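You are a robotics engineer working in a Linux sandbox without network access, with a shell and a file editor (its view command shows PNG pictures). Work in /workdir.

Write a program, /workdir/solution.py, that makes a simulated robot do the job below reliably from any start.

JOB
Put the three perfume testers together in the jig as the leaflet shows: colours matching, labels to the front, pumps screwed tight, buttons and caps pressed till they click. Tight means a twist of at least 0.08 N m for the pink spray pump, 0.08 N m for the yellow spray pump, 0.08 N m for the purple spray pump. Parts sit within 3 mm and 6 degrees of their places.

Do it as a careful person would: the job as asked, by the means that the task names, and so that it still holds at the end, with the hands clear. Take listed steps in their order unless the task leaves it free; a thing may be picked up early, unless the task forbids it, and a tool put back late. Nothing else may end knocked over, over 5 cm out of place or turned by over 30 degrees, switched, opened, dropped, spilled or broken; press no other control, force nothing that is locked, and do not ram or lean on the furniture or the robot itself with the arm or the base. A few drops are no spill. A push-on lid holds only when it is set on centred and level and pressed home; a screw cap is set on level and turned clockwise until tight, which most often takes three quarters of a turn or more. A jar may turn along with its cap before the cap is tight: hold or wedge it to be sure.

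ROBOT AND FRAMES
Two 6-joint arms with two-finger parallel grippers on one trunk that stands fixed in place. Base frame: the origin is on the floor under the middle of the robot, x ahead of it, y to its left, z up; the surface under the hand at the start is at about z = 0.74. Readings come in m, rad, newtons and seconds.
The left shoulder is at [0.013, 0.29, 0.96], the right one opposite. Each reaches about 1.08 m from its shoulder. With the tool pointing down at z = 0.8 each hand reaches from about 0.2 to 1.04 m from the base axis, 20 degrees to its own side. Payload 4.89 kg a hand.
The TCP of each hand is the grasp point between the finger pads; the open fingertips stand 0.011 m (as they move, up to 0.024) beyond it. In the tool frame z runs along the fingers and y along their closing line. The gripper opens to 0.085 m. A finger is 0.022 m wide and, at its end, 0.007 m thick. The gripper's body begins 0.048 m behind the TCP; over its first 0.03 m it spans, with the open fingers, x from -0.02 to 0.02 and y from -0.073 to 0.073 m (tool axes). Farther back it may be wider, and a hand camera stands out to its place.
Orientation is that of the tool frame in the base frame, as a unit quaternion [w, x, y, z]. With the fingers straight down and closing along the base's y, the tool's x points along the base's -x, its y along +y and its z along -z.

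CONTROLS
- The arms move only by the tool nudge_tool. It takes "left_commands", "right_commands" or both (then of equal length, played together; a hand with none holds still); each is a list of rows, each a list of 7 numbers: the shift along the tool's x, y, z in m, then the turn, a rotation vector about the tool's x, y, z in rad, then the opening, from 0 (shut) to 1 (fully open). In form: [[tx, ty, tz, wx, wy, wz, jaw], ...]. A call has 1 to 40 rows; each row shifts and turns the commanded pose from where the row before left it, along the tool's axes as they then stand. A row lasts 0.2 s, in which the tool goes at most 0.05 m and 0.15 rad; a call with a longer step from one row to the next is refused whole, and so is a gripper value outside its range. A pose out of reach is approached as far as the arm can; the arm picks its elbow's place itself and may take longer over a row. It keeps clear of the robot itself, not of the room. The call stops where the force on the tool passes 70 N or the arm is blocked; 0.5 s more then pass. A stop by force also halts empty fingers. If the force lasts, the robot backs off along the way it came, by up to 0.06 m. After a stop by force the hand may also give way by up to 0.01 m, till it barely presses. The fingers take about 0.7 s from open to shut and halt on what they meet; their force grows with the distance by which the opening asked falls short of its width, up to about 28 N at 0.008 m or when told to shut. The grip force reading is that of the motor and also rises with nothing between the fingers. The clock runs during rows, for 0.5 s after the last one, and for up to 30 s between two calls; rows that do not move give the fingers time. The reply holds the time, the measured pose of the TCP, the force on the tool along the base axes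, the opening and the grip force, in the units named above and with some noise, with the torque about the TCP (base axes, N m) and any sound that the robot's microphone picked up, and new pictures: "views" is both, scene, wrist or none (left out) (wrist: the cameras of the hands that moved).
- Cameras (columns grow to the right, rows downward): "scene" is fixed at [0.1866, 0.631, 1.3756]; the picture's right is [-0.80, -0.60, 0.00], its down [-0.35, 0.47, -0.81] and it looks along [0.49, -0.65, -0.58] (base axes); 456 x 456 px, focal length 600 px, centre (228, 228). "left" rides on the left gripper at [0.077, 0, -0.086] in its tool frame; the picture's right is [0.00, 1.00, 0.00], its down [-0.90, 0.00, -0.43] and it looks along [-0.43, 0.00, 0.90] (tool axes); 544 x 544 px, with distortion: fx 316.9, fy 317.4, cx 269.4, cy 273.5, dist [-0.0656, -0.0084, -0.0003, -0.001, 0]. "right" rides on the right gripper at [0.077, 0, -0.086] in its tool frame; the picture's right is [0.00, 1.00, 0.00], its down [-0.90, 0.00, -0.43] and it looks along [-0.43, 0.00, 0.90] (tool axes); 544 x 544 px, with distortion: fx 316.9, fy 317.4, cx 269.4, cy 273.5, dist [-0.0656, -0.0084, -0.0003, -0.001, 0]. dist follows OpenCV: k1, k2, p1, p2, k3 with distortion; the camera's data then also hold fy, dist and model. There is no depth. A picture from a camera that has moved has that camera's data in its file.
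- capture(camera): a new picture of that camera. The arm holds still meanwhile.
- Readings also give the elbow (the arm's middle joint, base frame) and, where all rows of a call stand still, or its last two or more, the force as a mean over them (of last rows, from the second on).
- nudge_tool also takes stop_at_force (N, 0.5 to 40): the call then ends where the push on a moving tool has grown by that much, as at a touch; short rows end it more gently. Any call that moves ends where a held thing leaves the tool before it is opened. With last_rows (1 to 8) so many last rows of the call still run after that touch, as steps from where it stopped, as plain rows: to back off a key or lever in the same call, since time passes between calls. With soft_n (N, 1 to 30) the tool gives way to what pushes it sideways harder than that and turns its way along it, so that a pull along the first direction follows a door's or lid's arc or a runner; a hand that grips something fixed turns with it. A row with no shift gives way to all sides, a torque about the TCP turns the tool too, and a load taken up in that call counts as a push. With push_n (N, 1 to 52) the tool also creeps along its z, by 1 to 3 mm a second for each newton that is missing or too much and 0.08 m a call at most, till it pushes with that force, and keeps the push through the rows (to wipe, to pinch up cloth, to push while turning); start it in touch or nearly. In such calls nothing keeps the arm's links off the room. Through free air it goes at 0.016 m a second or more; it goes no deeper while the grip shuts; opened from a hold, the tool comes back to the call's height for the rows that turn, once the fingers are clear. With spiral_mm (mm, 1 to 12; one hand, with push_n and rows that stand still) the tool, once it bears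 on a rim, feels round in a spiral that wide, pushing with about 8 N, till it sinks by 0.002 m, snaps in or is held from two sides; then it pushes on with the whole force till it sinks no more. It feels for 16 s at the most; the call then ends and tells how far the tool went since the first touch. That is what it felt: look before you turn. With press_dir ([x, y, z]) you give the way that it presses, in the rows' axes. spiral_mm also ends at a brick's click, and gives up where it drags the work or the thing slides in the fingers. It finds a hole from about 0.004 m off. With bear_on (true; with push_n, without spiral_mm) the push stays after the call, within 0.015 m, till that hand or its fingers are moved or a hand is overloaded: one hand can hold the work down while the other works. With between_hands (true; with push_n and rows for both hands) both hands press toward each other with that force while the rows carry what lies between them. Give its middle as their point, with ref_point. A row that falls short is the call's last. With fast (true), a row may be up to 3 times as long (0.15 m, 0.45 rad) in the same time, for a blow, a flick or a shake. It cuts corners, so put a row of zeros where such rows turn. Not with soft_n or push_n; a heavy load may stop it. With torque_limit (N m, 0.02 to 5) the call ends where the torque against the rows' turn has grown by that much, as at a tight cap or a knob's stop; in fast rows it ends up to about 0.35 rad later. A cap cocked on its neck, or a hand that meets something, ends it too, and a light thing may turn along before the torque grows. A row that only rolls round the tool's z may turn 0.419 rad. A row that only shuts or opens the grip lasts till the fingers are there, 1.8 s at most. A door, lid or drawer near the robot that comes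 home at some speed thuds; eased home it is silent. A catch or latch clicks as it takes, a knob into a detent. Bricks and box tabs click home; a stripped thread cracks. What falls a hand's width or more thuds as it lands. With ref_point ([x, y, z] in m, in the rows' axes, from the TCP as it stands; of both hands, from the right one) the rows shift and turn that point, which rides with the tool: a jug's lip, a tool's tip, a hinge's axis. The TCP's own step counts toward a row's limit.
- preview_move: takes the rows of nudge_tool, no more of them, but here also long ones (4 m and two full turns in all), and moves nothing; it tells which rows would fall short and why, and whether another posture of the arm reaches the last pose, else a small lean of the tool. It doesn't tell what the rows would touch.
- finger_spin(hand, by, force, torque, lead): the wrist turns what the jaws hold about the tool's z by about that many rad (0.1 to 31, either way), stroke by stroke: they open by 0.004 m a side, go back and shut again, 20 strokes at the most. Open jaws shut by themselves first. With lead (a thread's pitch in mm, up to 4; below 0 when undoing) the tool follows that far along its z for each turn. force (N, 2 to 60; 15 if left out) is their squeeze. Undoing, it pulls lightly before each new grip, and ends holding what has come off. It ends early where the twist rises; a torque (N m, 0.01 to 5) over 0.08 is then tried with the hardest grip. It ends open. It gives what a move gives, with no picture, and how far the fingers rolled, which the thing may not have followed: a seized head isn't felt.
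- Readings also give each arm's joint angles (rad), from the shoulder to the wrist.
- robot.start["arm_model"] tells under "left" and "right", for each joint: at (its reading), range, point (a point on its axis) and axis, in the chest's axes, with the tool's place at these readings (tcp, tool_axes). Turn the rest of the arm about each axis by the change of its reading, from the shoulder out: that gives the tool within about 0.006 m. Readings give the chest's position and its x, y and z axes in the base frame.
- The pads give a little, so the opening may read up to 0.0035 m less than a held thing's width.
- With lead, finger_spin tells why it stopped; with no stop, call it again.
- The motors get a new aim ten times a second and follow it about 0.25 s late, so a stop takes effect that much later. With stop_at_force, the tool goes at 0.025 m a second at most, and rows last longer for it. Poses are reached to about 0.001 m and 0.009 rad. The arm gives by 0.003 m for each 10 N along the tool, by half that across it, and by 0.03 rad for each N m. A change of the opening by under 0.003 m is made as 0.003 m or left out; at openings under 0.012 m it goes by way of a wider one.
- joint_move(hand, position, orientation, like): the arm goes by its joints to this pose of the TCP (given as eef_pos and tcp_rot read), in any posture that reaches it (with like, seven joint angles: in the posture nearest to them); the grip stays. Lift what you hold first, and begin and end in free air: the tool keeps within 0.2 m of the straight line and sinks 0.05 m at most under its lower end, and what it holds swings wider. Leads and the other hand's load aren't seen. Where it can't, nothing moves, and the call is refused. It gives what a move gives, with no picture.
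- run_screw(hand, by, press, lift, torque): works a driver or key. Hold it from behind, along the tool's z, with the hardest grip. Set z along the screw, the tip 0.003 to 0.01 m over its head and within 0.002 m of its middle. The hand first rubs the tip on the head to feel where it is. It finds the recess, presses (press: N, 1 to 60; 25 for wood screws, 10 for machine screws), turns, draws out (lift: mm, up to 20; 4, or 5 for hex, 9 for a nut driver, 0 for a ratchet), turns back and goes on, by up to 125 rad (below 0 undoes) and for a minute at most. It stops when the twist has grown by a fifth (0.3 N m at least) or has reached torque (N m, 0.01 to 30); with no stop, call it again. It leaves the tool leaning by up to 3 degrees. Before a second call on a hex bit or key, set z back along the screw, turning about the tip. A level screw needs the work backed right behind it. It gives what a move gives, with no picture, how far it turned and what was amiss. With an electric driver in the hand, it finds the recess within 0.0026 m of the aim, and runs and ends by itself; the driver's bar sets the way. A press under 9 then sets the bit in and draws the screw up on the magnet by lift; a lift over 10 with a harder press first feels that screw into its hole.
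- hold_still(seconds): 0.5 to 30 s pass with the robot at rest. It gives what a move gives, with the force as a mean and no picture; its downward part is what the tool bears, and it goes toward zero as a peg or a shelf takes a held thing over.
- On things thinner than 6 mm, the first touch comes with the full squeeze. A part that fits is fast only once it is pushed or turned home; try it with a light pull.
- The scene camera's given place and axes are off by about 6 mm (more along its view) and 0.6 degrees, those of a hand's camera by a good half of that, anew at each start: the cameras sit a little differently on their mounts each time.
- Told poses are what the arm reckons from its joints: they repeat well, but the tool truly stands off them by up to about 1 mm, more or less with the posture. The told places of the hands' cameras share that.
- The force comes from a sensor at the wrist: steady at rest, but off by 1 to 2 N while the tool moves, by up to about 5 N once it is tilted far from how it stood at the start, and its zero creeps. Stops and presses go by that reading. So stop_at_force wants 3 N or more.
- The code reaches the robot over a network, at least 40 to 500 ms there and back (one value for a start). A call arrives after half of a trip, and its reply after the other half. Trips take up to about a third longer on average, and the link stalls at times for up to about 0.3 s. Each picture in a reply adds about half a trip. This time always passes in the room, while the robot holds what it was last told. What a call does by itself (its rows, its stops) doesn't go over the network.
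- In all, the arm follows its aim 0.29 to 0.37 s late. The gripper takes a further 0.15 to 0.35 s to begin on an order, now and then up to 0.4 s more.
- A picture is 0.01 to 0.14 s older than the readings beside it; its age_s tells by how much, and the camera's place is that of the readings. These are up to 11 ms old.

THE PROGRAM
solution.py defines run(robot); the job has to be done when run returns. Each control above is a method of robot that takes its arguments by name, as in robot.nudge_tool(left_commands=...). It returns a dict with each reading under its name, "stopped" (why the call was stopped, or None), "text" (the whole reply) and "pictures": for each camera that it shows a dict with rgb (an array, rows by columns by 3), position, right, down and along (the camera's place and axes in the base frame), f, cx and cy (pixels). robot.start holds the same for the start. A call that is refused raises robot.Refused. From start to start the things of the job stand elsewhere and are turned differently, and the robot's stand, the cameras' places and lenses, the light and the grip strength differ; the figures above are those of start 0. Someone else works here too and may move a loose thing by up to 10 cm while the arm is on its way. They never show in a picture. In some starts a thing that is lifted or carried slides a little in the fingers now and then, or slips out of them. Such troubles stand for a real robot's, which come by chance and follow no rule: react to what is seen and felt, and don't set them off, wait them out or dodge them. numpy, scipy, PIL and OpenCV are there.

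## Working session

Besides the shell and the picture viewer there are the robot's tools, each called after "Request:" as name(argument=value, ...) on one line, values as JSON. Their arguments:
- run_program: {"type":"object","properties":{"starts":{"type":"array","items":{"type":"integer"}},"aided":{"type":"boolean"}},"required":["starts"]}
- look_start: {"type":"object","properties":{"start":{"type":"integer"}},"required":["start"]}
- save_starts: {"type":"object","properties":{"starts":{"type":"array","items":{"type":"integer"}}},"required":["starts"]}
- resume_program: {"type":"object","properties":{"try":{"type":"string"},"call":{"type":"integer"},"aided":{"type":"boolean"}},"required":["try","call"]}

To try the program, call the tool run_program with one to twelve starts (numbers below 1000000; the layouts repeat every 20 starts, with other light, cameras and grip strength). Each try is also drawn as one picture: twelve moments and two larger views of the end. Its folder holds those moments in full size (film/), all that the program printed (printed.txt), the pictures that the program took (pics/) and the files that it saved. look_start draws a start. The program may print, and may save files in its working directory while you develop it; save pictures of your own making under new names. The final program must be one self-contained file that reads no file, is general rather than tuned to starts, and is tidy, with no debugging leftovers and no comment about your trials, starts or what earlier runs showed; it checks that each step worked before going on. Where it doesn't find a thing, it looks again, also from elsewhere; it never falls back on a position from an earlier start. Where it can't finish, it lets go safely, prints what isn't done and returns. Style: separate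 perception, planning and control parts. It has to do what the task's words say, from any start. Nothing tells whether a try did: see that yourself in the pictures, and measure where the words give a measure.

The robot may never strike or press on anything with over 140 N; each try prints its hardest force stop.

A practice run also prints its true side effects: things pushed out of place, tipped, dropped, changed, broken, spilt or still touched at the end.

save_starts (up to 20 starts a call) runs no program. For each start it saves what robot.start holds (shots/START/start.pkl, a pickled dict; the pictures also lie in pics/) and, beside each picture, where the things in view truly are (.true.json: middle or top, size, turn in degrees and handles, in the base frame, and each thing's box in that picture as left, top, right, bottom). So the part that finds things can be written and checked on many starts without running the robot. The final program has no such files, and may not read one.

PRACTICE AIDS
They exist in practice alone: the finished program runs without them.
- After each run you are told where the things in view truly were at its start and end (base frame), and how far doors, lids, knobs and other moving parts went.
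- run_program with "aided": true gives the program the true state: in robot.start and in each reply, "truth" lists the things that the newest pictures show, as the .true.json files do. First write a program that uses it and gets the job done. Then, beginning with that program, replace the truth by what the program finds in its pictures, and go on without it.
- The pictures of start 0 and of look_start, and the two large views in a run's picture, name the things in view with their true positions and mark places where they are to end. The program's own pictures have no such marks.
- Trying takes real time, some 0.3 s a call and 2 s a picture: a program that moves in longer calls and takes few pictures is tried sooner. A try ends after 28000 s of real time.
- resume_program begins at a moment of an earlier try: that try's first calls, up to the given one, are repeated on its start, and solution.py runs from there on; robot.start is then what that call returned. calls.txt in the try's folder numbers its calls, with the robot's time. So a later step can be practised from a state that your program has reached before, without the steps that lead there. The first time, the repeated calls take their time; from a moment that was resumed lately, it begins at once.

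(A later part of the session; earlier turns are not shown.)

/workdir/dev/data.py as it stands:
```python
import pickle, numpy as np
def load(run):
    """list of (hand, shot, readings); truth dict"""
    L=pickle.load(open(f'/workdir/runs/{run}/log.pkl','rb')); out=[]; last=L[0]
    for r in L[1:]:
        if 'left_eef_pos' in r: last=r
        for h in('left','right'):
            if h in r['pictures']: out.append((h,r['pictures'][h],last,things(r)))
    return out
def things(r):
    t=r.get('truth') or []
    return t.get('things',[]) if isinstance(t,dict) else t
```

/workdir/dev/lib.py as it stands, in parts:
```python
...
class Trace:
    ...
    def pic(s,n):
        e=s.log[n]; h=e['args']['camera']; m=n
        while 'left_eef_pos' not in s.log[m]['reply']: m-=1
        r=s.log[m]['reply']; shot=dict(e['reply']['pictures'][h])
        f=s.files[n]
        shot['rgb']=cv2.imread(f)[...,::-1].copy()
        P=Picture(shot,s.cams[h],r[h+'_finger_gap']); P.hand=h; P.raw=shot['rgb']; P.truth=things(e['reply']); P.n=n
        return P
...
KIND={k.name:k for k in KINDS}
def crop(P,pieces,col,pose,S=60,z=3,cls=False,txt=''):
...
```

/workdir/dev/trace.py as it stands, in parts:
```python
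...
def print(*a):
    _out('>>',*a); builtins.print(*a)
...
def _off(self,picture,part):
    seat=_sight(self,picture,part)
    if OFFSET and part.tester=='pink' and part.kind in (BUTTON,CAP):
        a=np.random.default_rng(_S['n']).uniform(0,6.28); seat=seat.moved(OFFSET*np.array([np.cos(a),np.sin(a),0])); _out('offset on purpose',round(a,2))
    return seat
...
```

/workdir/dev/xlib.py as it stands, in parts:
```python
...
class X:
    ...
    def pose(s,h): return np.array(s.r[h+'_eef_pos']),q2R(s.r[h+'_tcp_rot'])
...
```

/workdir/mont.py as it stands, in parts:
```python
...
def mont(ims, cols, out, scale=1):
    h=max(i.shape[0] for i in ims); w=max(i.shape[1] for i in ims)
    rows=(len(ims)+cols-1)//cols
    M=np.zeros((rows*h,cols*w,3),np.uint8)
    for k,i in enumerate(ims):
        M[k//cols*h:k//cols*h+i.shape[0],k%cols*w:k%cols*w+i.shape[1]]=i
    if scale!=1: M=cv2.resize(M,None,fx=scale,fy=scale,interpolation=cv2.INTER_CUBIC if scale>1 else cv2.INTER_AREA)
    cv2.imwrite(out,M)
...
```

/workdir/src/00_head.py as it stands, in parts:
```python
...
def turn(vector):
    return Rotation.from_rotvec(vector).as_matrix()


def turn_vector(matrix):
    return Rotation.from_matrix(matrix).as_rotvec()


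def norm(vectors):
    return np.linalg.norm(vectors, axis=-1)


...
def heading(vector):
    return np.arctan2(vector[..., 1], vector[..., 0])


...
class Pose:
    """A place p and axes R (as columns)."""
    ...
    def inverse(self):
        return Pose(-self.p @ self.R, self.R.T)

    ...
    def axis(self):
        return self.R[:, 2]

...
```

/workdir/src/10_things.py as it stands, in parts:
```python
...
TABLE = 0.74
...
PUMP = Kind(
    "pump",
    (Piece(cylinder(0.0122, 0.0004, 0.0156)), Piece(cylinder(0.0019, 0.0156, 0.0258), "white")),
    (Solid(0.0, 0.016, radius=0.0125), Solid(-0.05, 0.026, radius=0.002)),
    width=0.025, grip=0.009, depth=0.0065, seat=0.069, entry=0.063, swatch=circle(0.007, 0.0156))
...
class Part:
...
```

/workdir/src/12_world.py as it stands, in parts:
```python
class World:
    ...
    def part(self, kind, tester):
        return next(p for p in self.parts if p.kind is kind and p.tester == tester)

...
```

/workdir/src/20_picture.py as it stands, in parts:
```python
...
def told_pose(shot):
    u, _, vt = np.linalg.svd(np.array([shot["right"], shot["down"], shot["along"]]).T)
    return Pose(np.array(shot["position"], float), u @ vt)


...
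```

```bash
cd /workdir && cat > dev/t_slides.py <<'EOF'
exec(open('dev/lib.py').read())
_COLS={'rose':'pink','mimosa':'yellow','violet':'purple','spray':'white'}
def true_of(kind,colour,T,c):
    T=[t for t in T if t['name'].endswith(kind.name) and _COLS.get(t['name'].split()[0],t['name'].split()[0])==colour]
    return min(T,key=lambda t:norm(c-t['centre'])) if T else None
def mid(kind): return (min(s.low for s in kind.solids)+max(s.high for s in kind.solids))/2*Z
if __name__=='__main__':
  for run in sys.argv[1:]:
    T=Trace(run); ref=None
    for n in T.notes:
        if n[1] not in('shut','held'): continue
        kind=KIND[n[2]]; part=Part(kind,n[3]); e=T.log[n[0]]; h=e['args']['camera']
        tool=told_pose(e['reply']['pictures'][h])@T.cams[h].mount.inverse()
        if n[1]=='shut': hold=Pose(*n[5][0])
        c=(tool@hold)(mid(kind)); t=true_of(kind,part.colour,things(e['reply']),c)
        if t is None: continue
        d=(np.array(t['centre'])-c)
        if n[1]=='shut': ref=d; continue
        tl=np.degrees(np.arccos((tool@hold).axis[2]))
        if abs(d[2]-ref[2])>0.0018 or norm(d-ref)>0.004 or abs(tl-t['tilt'])>2: print(run,n[0],n[2],n[3],'world',((d-ref)*1000).round(1),'tool',((d-ref)@tool.R*1000).round(1),'tilt',round(tl),t['tilt'])
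EOF
python3 dev/t_slides.py $(cd runs; ls -d 011_*)
python3 - <<'EOF'
exec(open('/workdir/dev/lib.py').read())
for run,n in (('011_start1',58),('011_start2',269),('011_start4',101)):
    T=Trace(run)
    for k in (n-2,n):
        e=T.log[k]; print(run,k,e['args'].keys(), len(list(e['args'].values())[0])); r=e['reply']
        h='left' if 'left_commands' in e['args'] else 'right'
        print({q:r[q] for q in r if q.startswith(h) and 'joint' not in q or q in('heard','time_s','stopped')})
print(r['text'])
EOF
```

```text
011_start10 102 bottle pink world [ 0.1  0.3 -2.4] tool [-0.1  0.3  2.4] tilt 0 0
011_start10 308 cap pink world [-1.8  3.6 -4.4] tool [5.  3.  1.3] tilt 0 1
011_start10 334 cap yellow world [ 0.9  3.3 -2.1] tool [0.8 3.3 2.2] tilt 0 0
011_start10 340 cap yellow world [ 1.1  2.7 -2.8] tool [1.1 2.7 2.8] tilt 0 0
011_start11 89 bottle yellow world [ 0.9 -0.3 -3.3] tool [ 0.3 -0.9  3.3] tilt 0 0
011_start11 152 bottle purple world [ 0.1  0.3 -4.6] tool [0.3 0.1 4.6] tilt 0 1
011_start11 157 bottle purple world [ 0.  -0.1 -4.5] tool [-0.2  0.1  4.5] tilt 0 1
011_start11 162 bottle purple world [-0.3  0.2 -4.4] tool [0.3 0.  4.4] tilt 0 1
011_start11 243 pump purple world [-0.   0.1  3. ] tool [ 0.   0.1 -3. ] tilt 0 0
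011_start11 245 pump purple world [0.  0.5 2.4] tool [-0.2  0.5 -2.4] tilt 0 0
011_start11 374 cap yellow world [-0.9  0.1 -2. ] tool [2.1 0.1 0.8] tilt 1 0
011_start12 165 pump yellow world [ 0.2 -0.3  2.9] tool [ 0.  -0.4 -2.9] tilt 0 0
011_start12 316 cap yellow world [-0.2  0.5 -3.2] tool [-1.9 -0.2  2.6] tilt 90 105
011_start12 318 cap yellow world [ 3.7 -1.8 -2. ] tool [-1.2 -1.8  4. ] tilt 0 15
011_start3 271 cap pink world [ 2.6 -0.9 -2.8] tool [ 0.  -0.2  3.9] tilt 0 0
011_start3 277 cap pink world [ 3.2 -0.3 -2.4] tool [-0.6  0.5  3.9] tilt 0 0
011_start3 340 cap purple world [ 2.9  1.1 -2.4] tool [0.4 1.1 3.8] tilt 0 0
011_start4 64 bottle pink world [ 1.8  2.2 -2.9] tool [2.2 1.8 2.9] tilt 1 0
011_start5 301 cap yellow world [ 2.8  1.5 -1.9] tool [-0.6  1.5  3.3] tilt 0 0
011_start5 325 cap purple world [ 2.9  0.4 -3.4] tool [0.3 0.4 4.5] tilt 0 0
011_start1 56 dict_keys(['left_commands']) 1
{'stopped': None, 'time_s': 106.8, 'left_eef_pos': [0.7733, 0.1922, 0.7918], 'left_tcp_rot': [0.0, 0.666, 0.746, -0.001], 'left_wrist_force': [-0.5, 0.2, 0.9], 'left_mean force': [-0.62, -0.08, 1.14], 'left_ft_torque': [0.0, -0.08, 0.01], 'left_finger_gap': 0.04, 'left_finger_force': 36.4, 'left_elbow': [0.3669, 0.373, 1.2511]}
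011_start1 58 dict_keys(['left_commands']) 5
{'stopped': 'stopped in row 5 (left hand): the held thing left the tool; the commanded pose is now the measured one', 'time_s': 109.0, 'left_eef_pos': [0.7736, 0.192, 0.8416], 'left_tcp_rot': [-0.003, 0.666, 0.746, 0.0], 'left_wrist_force': [0.3, -0.2, 0.2], 'left_ft_torque': [0.05, 0.05, 0.0], 'left_finger_gap': 0.0292, 'left_finger_force': 0.2, 'left_elbow': [0.349, 0.3751, 1.2689]}
011_start2 267 dict_keys(['left_commands']) 1
{'stopped': None, 'time_s': 553.9, 'left_eef_pos': [0.5656, 0.2876, 0.7766], 'left_tcp_rot': [-0.001, 0.03, 1.0, 0.0], 'left_wrist_force': [-0.9, -0.3, 0.9], 'left_mean force': [-0.75, -0.28, 0.69], 'left_ft_torque': [0.05, -0.11, 0.03], 'left_finger_gap': 0.0319, 'left_finger_force': 37.6, 'left_elbow': [0.245, 0.4141, 1.3429]}
011_start2 269 dict_keys(['left_commands']) 5
{'stopped': 'stopped in row 5 (left hand): the held thing left the tool; the commanded pose is now the measured one', 'time_s': 555.5, 'left_eef_pos': [0.5655, 0.2875, 0.8267], 'left_tcp_rot': [0.0, 0.03, 1.0, 0.0], 'left_wrist_force': [-0.8, 0.0, 0.0], 'left_ft_torque': [0.0, -0.11, 0.03], 'left_finger_gap': 0.0, 'left_finger_force': 29.3, 'left_elbow': [0.203, 0.413, 1.3601]}
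011_start4 99 dict_keys(['right_commands']) 1
{'stopped': None, 'time_s': 180.7, 'right_eef_pos': [0.6535, -0.0536, 0.7921], 'right_tcp_rot': [0.001, -0.561, 0.828, -0.003], 'right_wrist_force': [0.4, 0.3, 0.1], 'right_mean force': [0.41, 0.25, 0.34], 'right_ft_torque': [-0.05, 0.05, 0.03], 'right_finger_gap': 0.0405, 'right_finger_force': 24.7, 'right_elbow': [0.3191, -0.315, 1.2799]}
011_start4 101 dict_keys(['right_commands']) 5
{'stopped': 'stopped in row 5 (right hand): the held thing left the tool; the commanded pose is now the measured one', 'time_s': 182.7, 'right_eef_pos': [0.6534, -0.0536, 0.8421], 'right_tcp_rot': [0.002, -0.558, 0.83, -0.003], 'right_wrist_force': [0.9, 0.5, -0.1], 'right_ft_torque': [-0.08, 0.13, 0.01], 'right_finger_gap': 0.0288, 'right_finger_force': 1.1, 'right_elbow': [0.2968, -0.3231, 1.299]}
time_s: 182.7
left_eef_pos: [0.4521, 0.4799, 1.0417]
left_tcp_rot: [-0.004, 0.003, 1.0, 0.0]
left_wrist_force: [-0.3, 0.0, 0.0]
left_ft_torque: [0.02, -0.05, 0.01]
left_finger_gap: 0.0851
left_finger_force: 0.0
left_joint angles: [-0.494, -0.255, 0.0, 2.047, 1.787, 1.574, -0.499]
left_elbow: [-0.031, 0.3629, 1.371]
right_eef_pos: [0.6534, -0.0536, 0.8421]
right_tcp_rot: [0.002, -0.558, 0.83, -0.003]
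right_wrist_force: [0.9, 0.5, -0.1]
right_ft_torque: [-0.08, 0.13, 0.01]
right_finger_gap: 0.0288
right_finger_force: 1.1
right_joint angles: [0.361, 0.648, 0.0, 1.506, 2.157, 1.576, -0.822]
right_elbow: [0.2968, -0.3231, 1.299]
right joints allow a turn about the tool's z of: [3.84, -2.094]
chest position: [-0.0001, -0.0002, 0.9601]
chest axes: [[1.0, 0.0, 0.0], [0.0, 1.0, 0.0], [0.0, 0.0, 1.0]]
stopped in row 5 (right hand): the held thing left the tool; the commanded pose is now the measured one
```

```bash
cd /workdir && python3 - <<'EOF'
exec(open('/workdir/dev/t_slides.py'.replace('/t_slides','/lib')).read())
from t_slides import true_of, mid
for s in (3,5,6,7,8,9,10,11,12):
    T=Trace(f'011_start{s}')
    for n in T.notes:
        if n[1]=='shut': hold=Pose(*n[5][0])
        if n[1]!='touch': continue
        kind=KIND[n[2]]; e=T.log[n[0]]; r=e['reply']; h='left' if 'left_commands' in e['args'] else 'right'
        tool=Pose(np.array(r[h+'_eef_pos']),q2R(r[h+'_tcp_rot'])); pose=tool@hold
        hgt=pose.p[2]-TABLE-kind.seat
        if hgt<0.0045 or kind is PUMP: continue
        r0=T.log[n[0]-1]['reply']
        F=np.array(r[h+'_wrist_force'])-r0[h+'_wrist_force']; M=np.array(r[h+'_ft_torque'])-r0[h+'_ft_torque']
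        M=M+np.cross(tool.p-pose.p,F)
        c=np.array([-M[1],M[0]])/F[2]
        # truth offset from last picture
        m=max(k for k in T.shots if k<n[0]); tr=things(T.log[m]['reply'])
        print(s,n[0],n[2],n[3],round(hgt,4),'F',F.round(1),'M',M.round(3),'contact mm',(c*1000).round(0),'ang',round(float(heading(c))%6.283,2))
EOF
grep -h -A0 'offset on' runs/011_start{3,5,6,7,8,9,10,11,12}/out.txt | tr '\n' ' ' | sed 's/offset on purpose//g'
```

```text
3 207 button pink 0.0053 F [-0.6  0.2  0.3] M [ 0.015 -0.016 -0.   ] contact mm [53. 49.] ang 0.74
3 273 cap pink 0.0201 F [ 0.2 -0.2  0.7] M [-0.001 -0.025  0.002] contact mm [36. -1.] ang 6.25
3 279 cap pink 0.0184 F [-0.1 -0.1  0.2] M [ 0.014 -0.001  0.022] contact mm [ 5. 70.] ang 1.49
3 303 cap yellow 0.0167 F [-0.1  0.3 -0.2] M [-0.03   0.044 -0.044] contact mm [220. 152.] ang 0.6
3 342 cap purple 0.0175 F [ 0.   0.3 -0.8] M [-0.039 -0.1   -0.074] contact mm [-125.   49.] ang 2.77
5 273 cap pink 0.018 F [ 0.7 -0.8  0.6] M [0.1   0.176 0.   ] contact mm [-293.  166.] ang 2.63
5 279 cap pink 0.0174 F [-0.7 -0.8 -0.3] M [ 0.129 -0.116  0.01 ] contact mm [-386. -432.] ang 3.98
6 261 cap pink 0.0178 F [-1.1 -0.1  1.7] M [ 0.023 -0.121 -0.   ] contact mm [71. 14.] ang 0.19
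6 267 cap pink 0.0162 F [0.2 0.2 0.9] M [ 0.002  0.097 -0.01 ] contact mm [-108.    3.] ang 3.12
6 316 cap purple 0.0157 F [ 0.1  0.1 -0.6] M [-0.012 -0.054 -0.051] contact mm [-89.  19.] ang 2.93
7 269 cap pink 0.0195 F [-0.9  1.   2. ] M [-0.108 -0.068 -0.069] contact mm [ 34. -54.] ang 5.27
7 275 cap pink 0.0194 F [-0.3  0.   1.7] M [0.026 0.07  0.051] contact mm [-41.  15.] ang 2.79
8 84 bottle yellow 0.0134 F [ 0.6  0.3 -0.4] M [-0.076  0.092 -0.03 ] contact mm [229. 190.] ang 0.69
8 191 button pink 0.0057 F [-0.7 -0.1  2.5] M [-0.028 -0.038  0.02 ] contact mm [ 15. -11.] ang 5.65
8 258 cap pink 0.0175 F [ 0.3 -0.1  1.7] M [-0.027  0.08   0.01 ] contact mm [-47. -16.] ang 3.46
8 264 cap pink 0.016 F [-0.1 -0.1  1.1] M [ 0.024 -0.034 -0.01 ] contact mm [31. 21.] ang 0.6
9 65 bottle pink 0.0143 F [ 0.1  0.5 -0.1] M [ 0.084  0.005 -0.05 ] contact mm [  52. -839.] ang 4.77
9 70 bottle pink 0.0158 F [0.  0.8 1.5] M [-0.132 -0.03  -0.   ] contact mm [ 20. -88.] ang 4.94
9 75 bottle pink 0.0144 F [0.1 1.4 0.4] M [-0.023 -0.015  0.02 ] contact mm [ 37. -58.] ang 5.28
9 140 bottle purple 0.0125 F [-0.3 -0.1 -0.4] M [ 0.015 -0.006 -0.01 ] contact mm [-14. -38.] ang 4.37
9 148 bottle purple 0.0131 F [ 0.2  0.1 -0.5] M [0.065 0.041 0.01 ] contact mm [  81. -130.] ang 5.27
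9 328 cap pink 0.0183 F [-0.2  0.3  0.9] M [-0.023  0.024 -0.034] contact mm [-26. -26.] ang 3.92
9 334 cap pink 0.0183 F [-0.7 -0.4  0.9] M [ 0.051 -0.024  0.033] contact mm [26. 57.] ang 1.14
9 363 cap yellow 0.0162 F [-0.7 -0.1 -0.3] M [ 0.043 -0.068  0.041] contact mm [-226. -145.] ang 3.71
10 67 bottle pink 0.0131 F [-0.3 -0.9 -0.2] M [ 0.107 -0.076  0.01 ] contact mm [-378. -535.] ang 4.1
10 76 bottle pink 0.0134 F [ 0.7  0.  -0.2] M [-0.03   0.137  0.01 ] contact mm [683. 150.] ang 0.22
10 81 bottle pink 0.0139 F [-0.1 -1.3  0.2] M [ 0.048  0.075 -0.   ] contact mm [-374.  239.] ang 2.57
10 239 button pink 0.0073 F [-0.6  0.4  1.8] M [-0.061 -0.026 -0.02 ] contact mm [ 15. -34.] ang 5.12
10 312 cap pink 0.0203 F [-0.3 -0.1  1.2] M [0.037 0.024 0.012] contact mm [-20.  31.] ang 2.14
10 336 cap yellow 0.0196 F [-0.3 -0.1  1.3] M [ 0.034 -0.045  0.041] contact mm [34. 26.] ang 0.64
10 343 cap yellow 0.0175 F [0.3 0.3 1. ] M [-0.09  -0.008 -0.074] contact mm [  8. -90.] ang 4.8
10 367 cap purple 0.0151 F [ 0.3  0.3 -0.7] M [-0.051 -0.057 -0.053] contact mm [-81.  73.] ang 2.41
10 373 cap purple 0.017 F [0.  0.  1.2] M [-0.03  -0.117 -0.03 ] contact mm [ 97. -25.] ang 6.03
11 117 bottle purple 0.0137 F [ 0.4 -1.7 -0.1] M [0.009 0.011 0.02 ] contact mm [110. -94.] ang 5.58
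11 122 bottle purple 0.016 F [0.3 0.  1.9] M [-0.02   0.016  0.01 ] contact mm [ -8. -11.] ang 4.04
11 127 bottle purple 0.0126 F [ 0.2 -1.  -1.2] M [-0.118  0.07   0.02 ] contact mm [58. 98.] ang 1.03
11 149 bottle purple 0.019 F [ 0.6 -1.8  0.3] M [ 0.064  0.111 -0.011] contact mm [-371.  214.] ang 2.62
11 154 bottle purple 0.0174 F [ 0.  -2.  -1.8] M [-0.157 -0.01  -0.07 ] contact mm [-6. 87.] ang 1.64
11 159 bottle purple 0.0206 F [0.2 0.  1.3] M [ 0.021  0.071 -0.   ] contact mm [-54.  16.] ang 2.85
11 269 button pink 0.0059 F [-0.3 -0.8  1.4] M [ 0.111 -0.018 -0.03 ] contact mm [13. 79.] ang 1.41
11 281 button pink 0.0056 F [-0.5 -0.3  1. ] M [ 0.038 -0.013  0.02 ] contact mm [13. 38.] ang 1.24
11 352 cap pink 0.0174 F [-0.3 -0.1  0.6] M [ 0.005 -0.062  0.032] contact mm [104.   9.] ang 0.08
12 117 bottle purple 0.0138 F [-0.4 -0.4  0.7] M [ 0.091 -0.071 -0.01 ] contact mm [101. 130.] ang 0.91
12 215 button pink 0.0053 F [ 0.1 -0.2  1. ] M [-0.054  0.012  0.01 ] contact mm [-12. -54.] ang 4.49
12 283 cap pink 0.0179 F [-0.2  0.5  0.8] M [-0.042 -0.078 -0.077] contact mm [ 98. -53.] ang 5.79
12 289 cap pink 0.0177 F [ 0.  -0.2  1.2] M [ 0.019 -0.007  0.002] contact mm [ 6. 16.] ang 1.2
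12 295 cap pink 0.0164 F [ 0.2 -0.7  0.9] M [ 0.089 -0.053  0.019] contact mm [59. 99.] ang 1.03
12 320 cap yellow 0.02 F [ 0.4 -0.3  0.8] M [0.06  0.013 0.024] contact mm [-17.  76.] ang 1.79
12 361 cap purple 0.0152 F [-0.5 -0.5 -0.7] M [ 0.077 -0.136  0.036] contact mm [-194. -110.] ang 3.66
[201 537s]  6.22 -- [271 650s]  4.91 -- [277 675s]  3.22 -- [204 476s]  3.37 -- [271 551s]  4.91 -- [277 575s]  3.22 -- [190 539s]  3.34 -- [259 649s]  3.77 -- [265 675s]  1.98 -- [199 514s]  4.23 -- [265 612s]  1.98 -- [273 638s]  1.21 -- [189 487s]  3.06 -- [256 581s]  4.5 -- [262 606s]  5.28 -- [237 572s]  3.0 -- [326 711s]  0.3 -- [332 736s]  0.82 -- [231 533s]  3.44 -- [308 630s]  4.31 -- [266 648s]  1.29 -- [273 674s]  1.21 -- [350 796s]  5.63 -- [207 519s]  1.73 -- [279 628s]  0.32 -- [287 655s]  5.35 -- [293 680s]  4.35 
```

```bash
cd /workdir && cat > dev/t_bias.py <<'EOF'
exec(open('dev/lib.py').read())
from t_slides import true_of, mid
import collections
R=collections.defaultdict(list)
for run in sys.argv[1:]:
    T=Trace(run)
    for n in T.notes:
        if n[1] not in('hover','last') or not n[5]: continue
        kind=KIND[n[2]]; part=Part(kind,n[3]); e=T.log[n[0]]; h=e['args']['camera']
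        tool=told_pose(e['reply']['pictures'][h])@T.cams[h].mount.inverse()
        pose=Pose(*n[5][0]); c=pose(mid(kind)); t=true_of(kind,part.colour,things(e['reply']),c)
        d=(c-t['centre'])*1000; yaw=heading(tool.R[:,1])-np.pi/2
        if norm(d)>5: continue
        tilted=tool.R[2,2]>-0.95
        R[n[2],'tilted' if tilted else 'vert',n[1]].append((d@turn(yaw*Z))[:2].tolist()+d[:2].tolist())
    print(run,*[(h,(c.seat.p*1000).round(1),(turn_vector(c.seat.R)*1000).round(1)) for h,c in T.cams.items()])
for k in sorted(R): print(k,len(R[k]),'ahead,left,X,Y mean',np.mean(R[k],0).round(2),'sd',np.std(R[k],0).round(2))
EOF
python3 dev/t_bias.py $(cd runs; ls -d 011_*); cat dev/t_cal.py
```

```text
011_start1 ('left', array([-0.9, -1.5, -0.6]), array([-3.9, -2.1,  5.1])) ('right', array([ 0.3, -1.1, -2.7]), array([-3.1, -5.4, -0.8]))
011_start10 ('left', array([-5.1, -2.6,  4.8]), array([-2.9,  0.9, -3.1])) ('right', array([ 1.1, -0.9,  1.3]), array([-3.5, -5.3, -3.6]))
011_start11 ('left', array([-0.2, -1.4, -5.6]), array([-1.3, -0.9,  0.5])) ('right', array([-0.7,  2. ,  0.3]), array([ 4.8,  0.4, -6.4]))
011_start12 ('left', array([0.5, 1.7, 9. ]), array([-5.7,  4.7,  1.3])) ('right', array([-2.5,  3.3,  9.2]), array([-1.6,  0. ,  1.3]))
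011_start2 ('left', array([ 1.6,  1.7, -4.6]), array([ 8.4, -4.6, -6. ])) ('right', array([ 2. , -1.3,  5.3]), array([-1.8, -3.2, -1.5]))
011_start3 ('left', array([1.6, 2. , 3.3]), array([ 3.8, -4.3,  0.9])) ('right', array([ 2.5, -0.4, -2.4]), array([-2.4, -1. ,  1.9]))
011_start4 ('left', array([-0.5, -1.7, -3.7]), array([-2.3, -1. ,  7. ])) ('right', array([ 1.4,  3.7, -0. ]), array([2.2, 0.7, 0.5]))
011_start5 ('left', array([ 0.9,  5.3, -5.1]), array([-2.4,  3.5,  1.7])) ('right', array([-0.7,  3.2,  0.2]), array([0.9, 4.2, 0.2]))
011_start6 ('left', array([ 2.3,  1.7, -5.3]), array([5.3, 0.9, 1.3])) ('right', array([ 0.3, -1. ,  2.6]), array([-2.1,  1.9, -1.9]))
011_start7 ('left', array([ 2.9, -2. , -3.4]), array([-7.2,  0.9, -6.5])) ('right', array([-0.5, -2.1, 10.3]), array([-7.6, -1.9,  1.1]))
011_start8 ('left', array([ 1.2,  3.7, -1.6]), array([-0.8,  0.1, -2.3])) ('right', array([1.4, 2.8, 3.1]), array([ 2.4, -1.5, -1.9]))
011_start9 ('left', array([-2.1,  0.8,  3.8]), array([-2.8, -0.7,  5.1])) ('right', array([-0.2,  4.9, -2.2]), array([-2.5,  0.4, -2.9]))
('bottle', 'tilted', 'hover') 4 ahead,left,X,Y mean [ 1.19  0.38 -0.24  0.35] sd [0.3  0.56 1.   0.89]
('bottle', 'tilted', 'last') 2 ahead,left,X,Y mean [1.04 0.27 0.1  0.17] sd [0.06 0.35 0.87 0.69]
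('bottle', 'vert', 'hover') 72 ahead,left,X,Y mean [0.67 0.21 0.49 0.17] sd [0.79 0.67 0.79 0.82]
('bottle', 'vert', 'last') 36 ahead,left,X,Y mean [0.84 0.24 0.61 0.16] sd [0.85 0.69 0.84 0.92]
('button', 'vert', 'hover') 60 ahead,left,X,Y mean [0.5  0.37 0.35 0.41] sd [0.59 0.63 0.69 0.6 ]
('button', 'vert', 'last') 30 ahead,left,X,Y mean [0.6  0.4  0.46 0.44] sd [0.6  0.65 0.71 0.64]
('cap', 'tilted', 'hover') 42 ahead,left,X,Y mean [1.31 0.12 0.09 0.21] sd [0.82 0.7  1.1  1.28]
('cap', 'tilted', 'last') 21 ahead,left,X,Y mean [1.31 0.13 0.04 0.26] sd [0.92 0.65 1.16 1.26]
('cap', 'vert', 'hover') 22 ahead,left,X,Y mean [ 1.15 -0.12  1.06 -0.2 ] sd [0.87 0.65 0.91 0.72]
('cap', 'vert', 'last') 11 ahead,left,X,Y mean [ 1.28 -0.1   1.2  -0.18] sd [0.87 0.65 0.91 0.73]
('pump', 'vert', 'hover') 60 ahead,left,X,Y mean [0.23 0.46 0.17 0.49] sd [0.58 0.71 0.59 0.7 ]
('pump', 'vert', 'last') 30 ahead,left,X,Y mean [0.2  0.48 0.14 0.51] sd [0.58 0.68 0.59 0.66]
exec(open('dev/t_fix.py').read().split("if __name__")[0])
seats={}
for run in('004_start0','004_start20'):
    P=pics(run)
    for h in HANDS:
        V=[p for p in P if p.hand==h][:17]
        if run=='004_start0' and h=='left': print([(p.tool.p.round(2).tolist(),round(wrap(p.tool.yaw-np.pi),1)) for p in V])
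        for sub in (V,V[0:7:2],V[1:7:2]):
            cam=V[0].camera; cam.seat=Pose(np.zeros(3),np.eye(3)); [p.refresh() for p in V]
            j=calibrate(cam,sub,upright(0.653,0.003,TABLE,0.02))
            ag=np.array([agreement(p,JIG,None,j,0.6) for p in sub])
            print(run,h,len(sub),j.p*1000,round(j.yaw*1000,1),cam.seat.p*1000,turn_vector(cam.seat.R)*1000,ag[:,1].mean().round(2))
            if sub is V: seats[run,h]=(cam.seat.p,cam.seat.R)
        print('   old',pickle.load(open(f'v/cal_{run}_{h}.pkl','rb'))*1000)
pickle.dump(seats,open('v/seats.pkl','wb'))
```

```bash
cd /workdir && grep -E '^\[(23[5-9]|24[0-9]|25[0-3]) ' runs/011_start11/out.txt | cut -c1-220; grep -E '^\[(15[6-9]|16[0-9]|17[0-3]|31[0-9]|32[0-2]) ' runs/011_start12/out.txt | cut -c1-220; cat > dev/t_a.py <<'EOF'
exec(open('dev/lib.py').read())
ims=[]
for run,ks in (('011_start11',(239,241,243,245)),('011_start12',(161,163,165,167)),('011_start12',(314,316,318)),('011_start11',(147,152))):
    T=Trace(run)
    for k in ks:
        n=[x for x in T.notes if x[0]==k and x[1] in('held','shut')]
        if not n: continue
        n=n[0]; P=T.pic(k)
        ims.append(crop(P,KIND[n[2]].pieces,Part(KIND[n[2]],n[3]).tones,P.tool@Pose(*n[5][0]),90,2,0,f'{k} {n[1]}'))
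mont(ims,4,'v/m.png')
EOF
python3 dev/t_a.py
```

```text
[235 543s] hover purple pump err [0.2 1.1 0. ] tilt 0/0
[239 549s] last purple pump err [0.1 1.  0. ] tilt 0/0
[241 551s] shut purple pump [[-0.1 -0.  26.3] 0.1 err [0.  1.4 0.1] tilt 0/0]
[243 553s] held purple pump [[-0.1 -0.  26.3] 0.1 err [ 0.1  1.2 -2.9] tilt 0/0] [[-0.3  0.  24.1] 0.5 err [ 0.3  1.4 -0.7] tilt 0/0]
[245 556s] held purple pump [[-0.1 -0.  26.3] 0.1 err [-0.   0.8 -2.3] tilt 0/0] [[-0.3  0.  24.2] -0.7 err [-0.   0.9 -0.2] tilt 1/0]
[245 556s] sight purple pump [-0.0008  0.0004 -0.061 ]
[247 562s] touch purple pump 0.0016 None
[250 628s]    ! finger_spin ['stopped: the twist at the wrist rose to the torque asked for']
[250 628s] spin purple pump 12.479 the twist at the wrist rose to the torque asked for [ 0.0004 -0.0005 -0.0033]
[252 630s] done purple pump err [-0.7  1.5 -0. ] tilt 0/0
[252 630s] grasp pink button right [ 0.5988 -0.1032  0.7665  0.2494  0.    ] 0.035 None
[159 332s] last yellow pump err [ 0.7 -0.2  0. ] tilt 0/0
[161 335s] shut yellow pump [[-0.1  0.  26.9] 0.1 err [ 0.7 -0.3  0. ] tilt 0/0]
[163 337s] held yellow pump [[-0.1  0.  26.9] 0.1 err [ 0.7 -0.2  0.1] tilt 0/0] [[-0.2 -0.2 27.2] 0.1 err [ 0.8 -0.4 -0.2] tilt 0/0]
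[165 340s] held yellow pump [[-0.1  0.  26.9] 0.1 err [ 0.6  0.1 -2.8] tilt 0/0] [[-0.4 -0.2 24.6] -0.0 err [ 1.   0.  -0.5] tilt 0/0]
[165 340s] sight yellow pump [ 0.0005 -0.0003 -0.061 ]
[167 346s] touch yellow pump 0.001 None
[170 411s]    ! finger_spin ['stopped: the twist at the wrist rose to the torque asked for']
[170 411s] spin yellow pump 12.497 the twist at the wrist rose to the torque asked for [-0.0005  0.0003 -0.0034]
[172 413s] done yellow pump err [ 0.1 -0.5 -0. ] tilt 0/0
[172 413s] grasp purple pump right [ 0.7196 -0.1759  0.8285  0.1622  0.    ] 0.045 None
[312 723s] last yellow cap err [-1.  -0.8  0.5] tilt 90/90 dyaw -180
[314 725s] shut yellow cap [[16.3  0.  32.9] -44.7 err [-0.6 -1.3 -0.9] tilt 90/90 dyaw -78]
[316 728s] held yellow cap [[16.3  0.  32.9] -44.7 err [-0.4 -1.8  2.4] tilt 90/105 dyaw -3] [[16.8  0.  31.5] -58.2 err [-0.5 -1.9 -1.1] tilt 104/105 dyaw -3]
[318 733s] held yellow cap [[16.3  0.  32.9] -44.7 err [-4.3  0.4  1.1] tilt 0/15] [[17.1 -0.  31.2] -58.7 err [-1.1  0.4  1.1] tilt 14/15]
[318 733s] sight yellow cap [-0.0005  0.0002  0.02  ]
[320 737s] touch yellow cap 0.02 None
[321 748s]    ! nudge_tool ['the left tool went since the first touch: [-0.004, -0.0003, -0.0214]', 'heard: snap']
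[321 748s] push yellow cap 0.0002 snap
```

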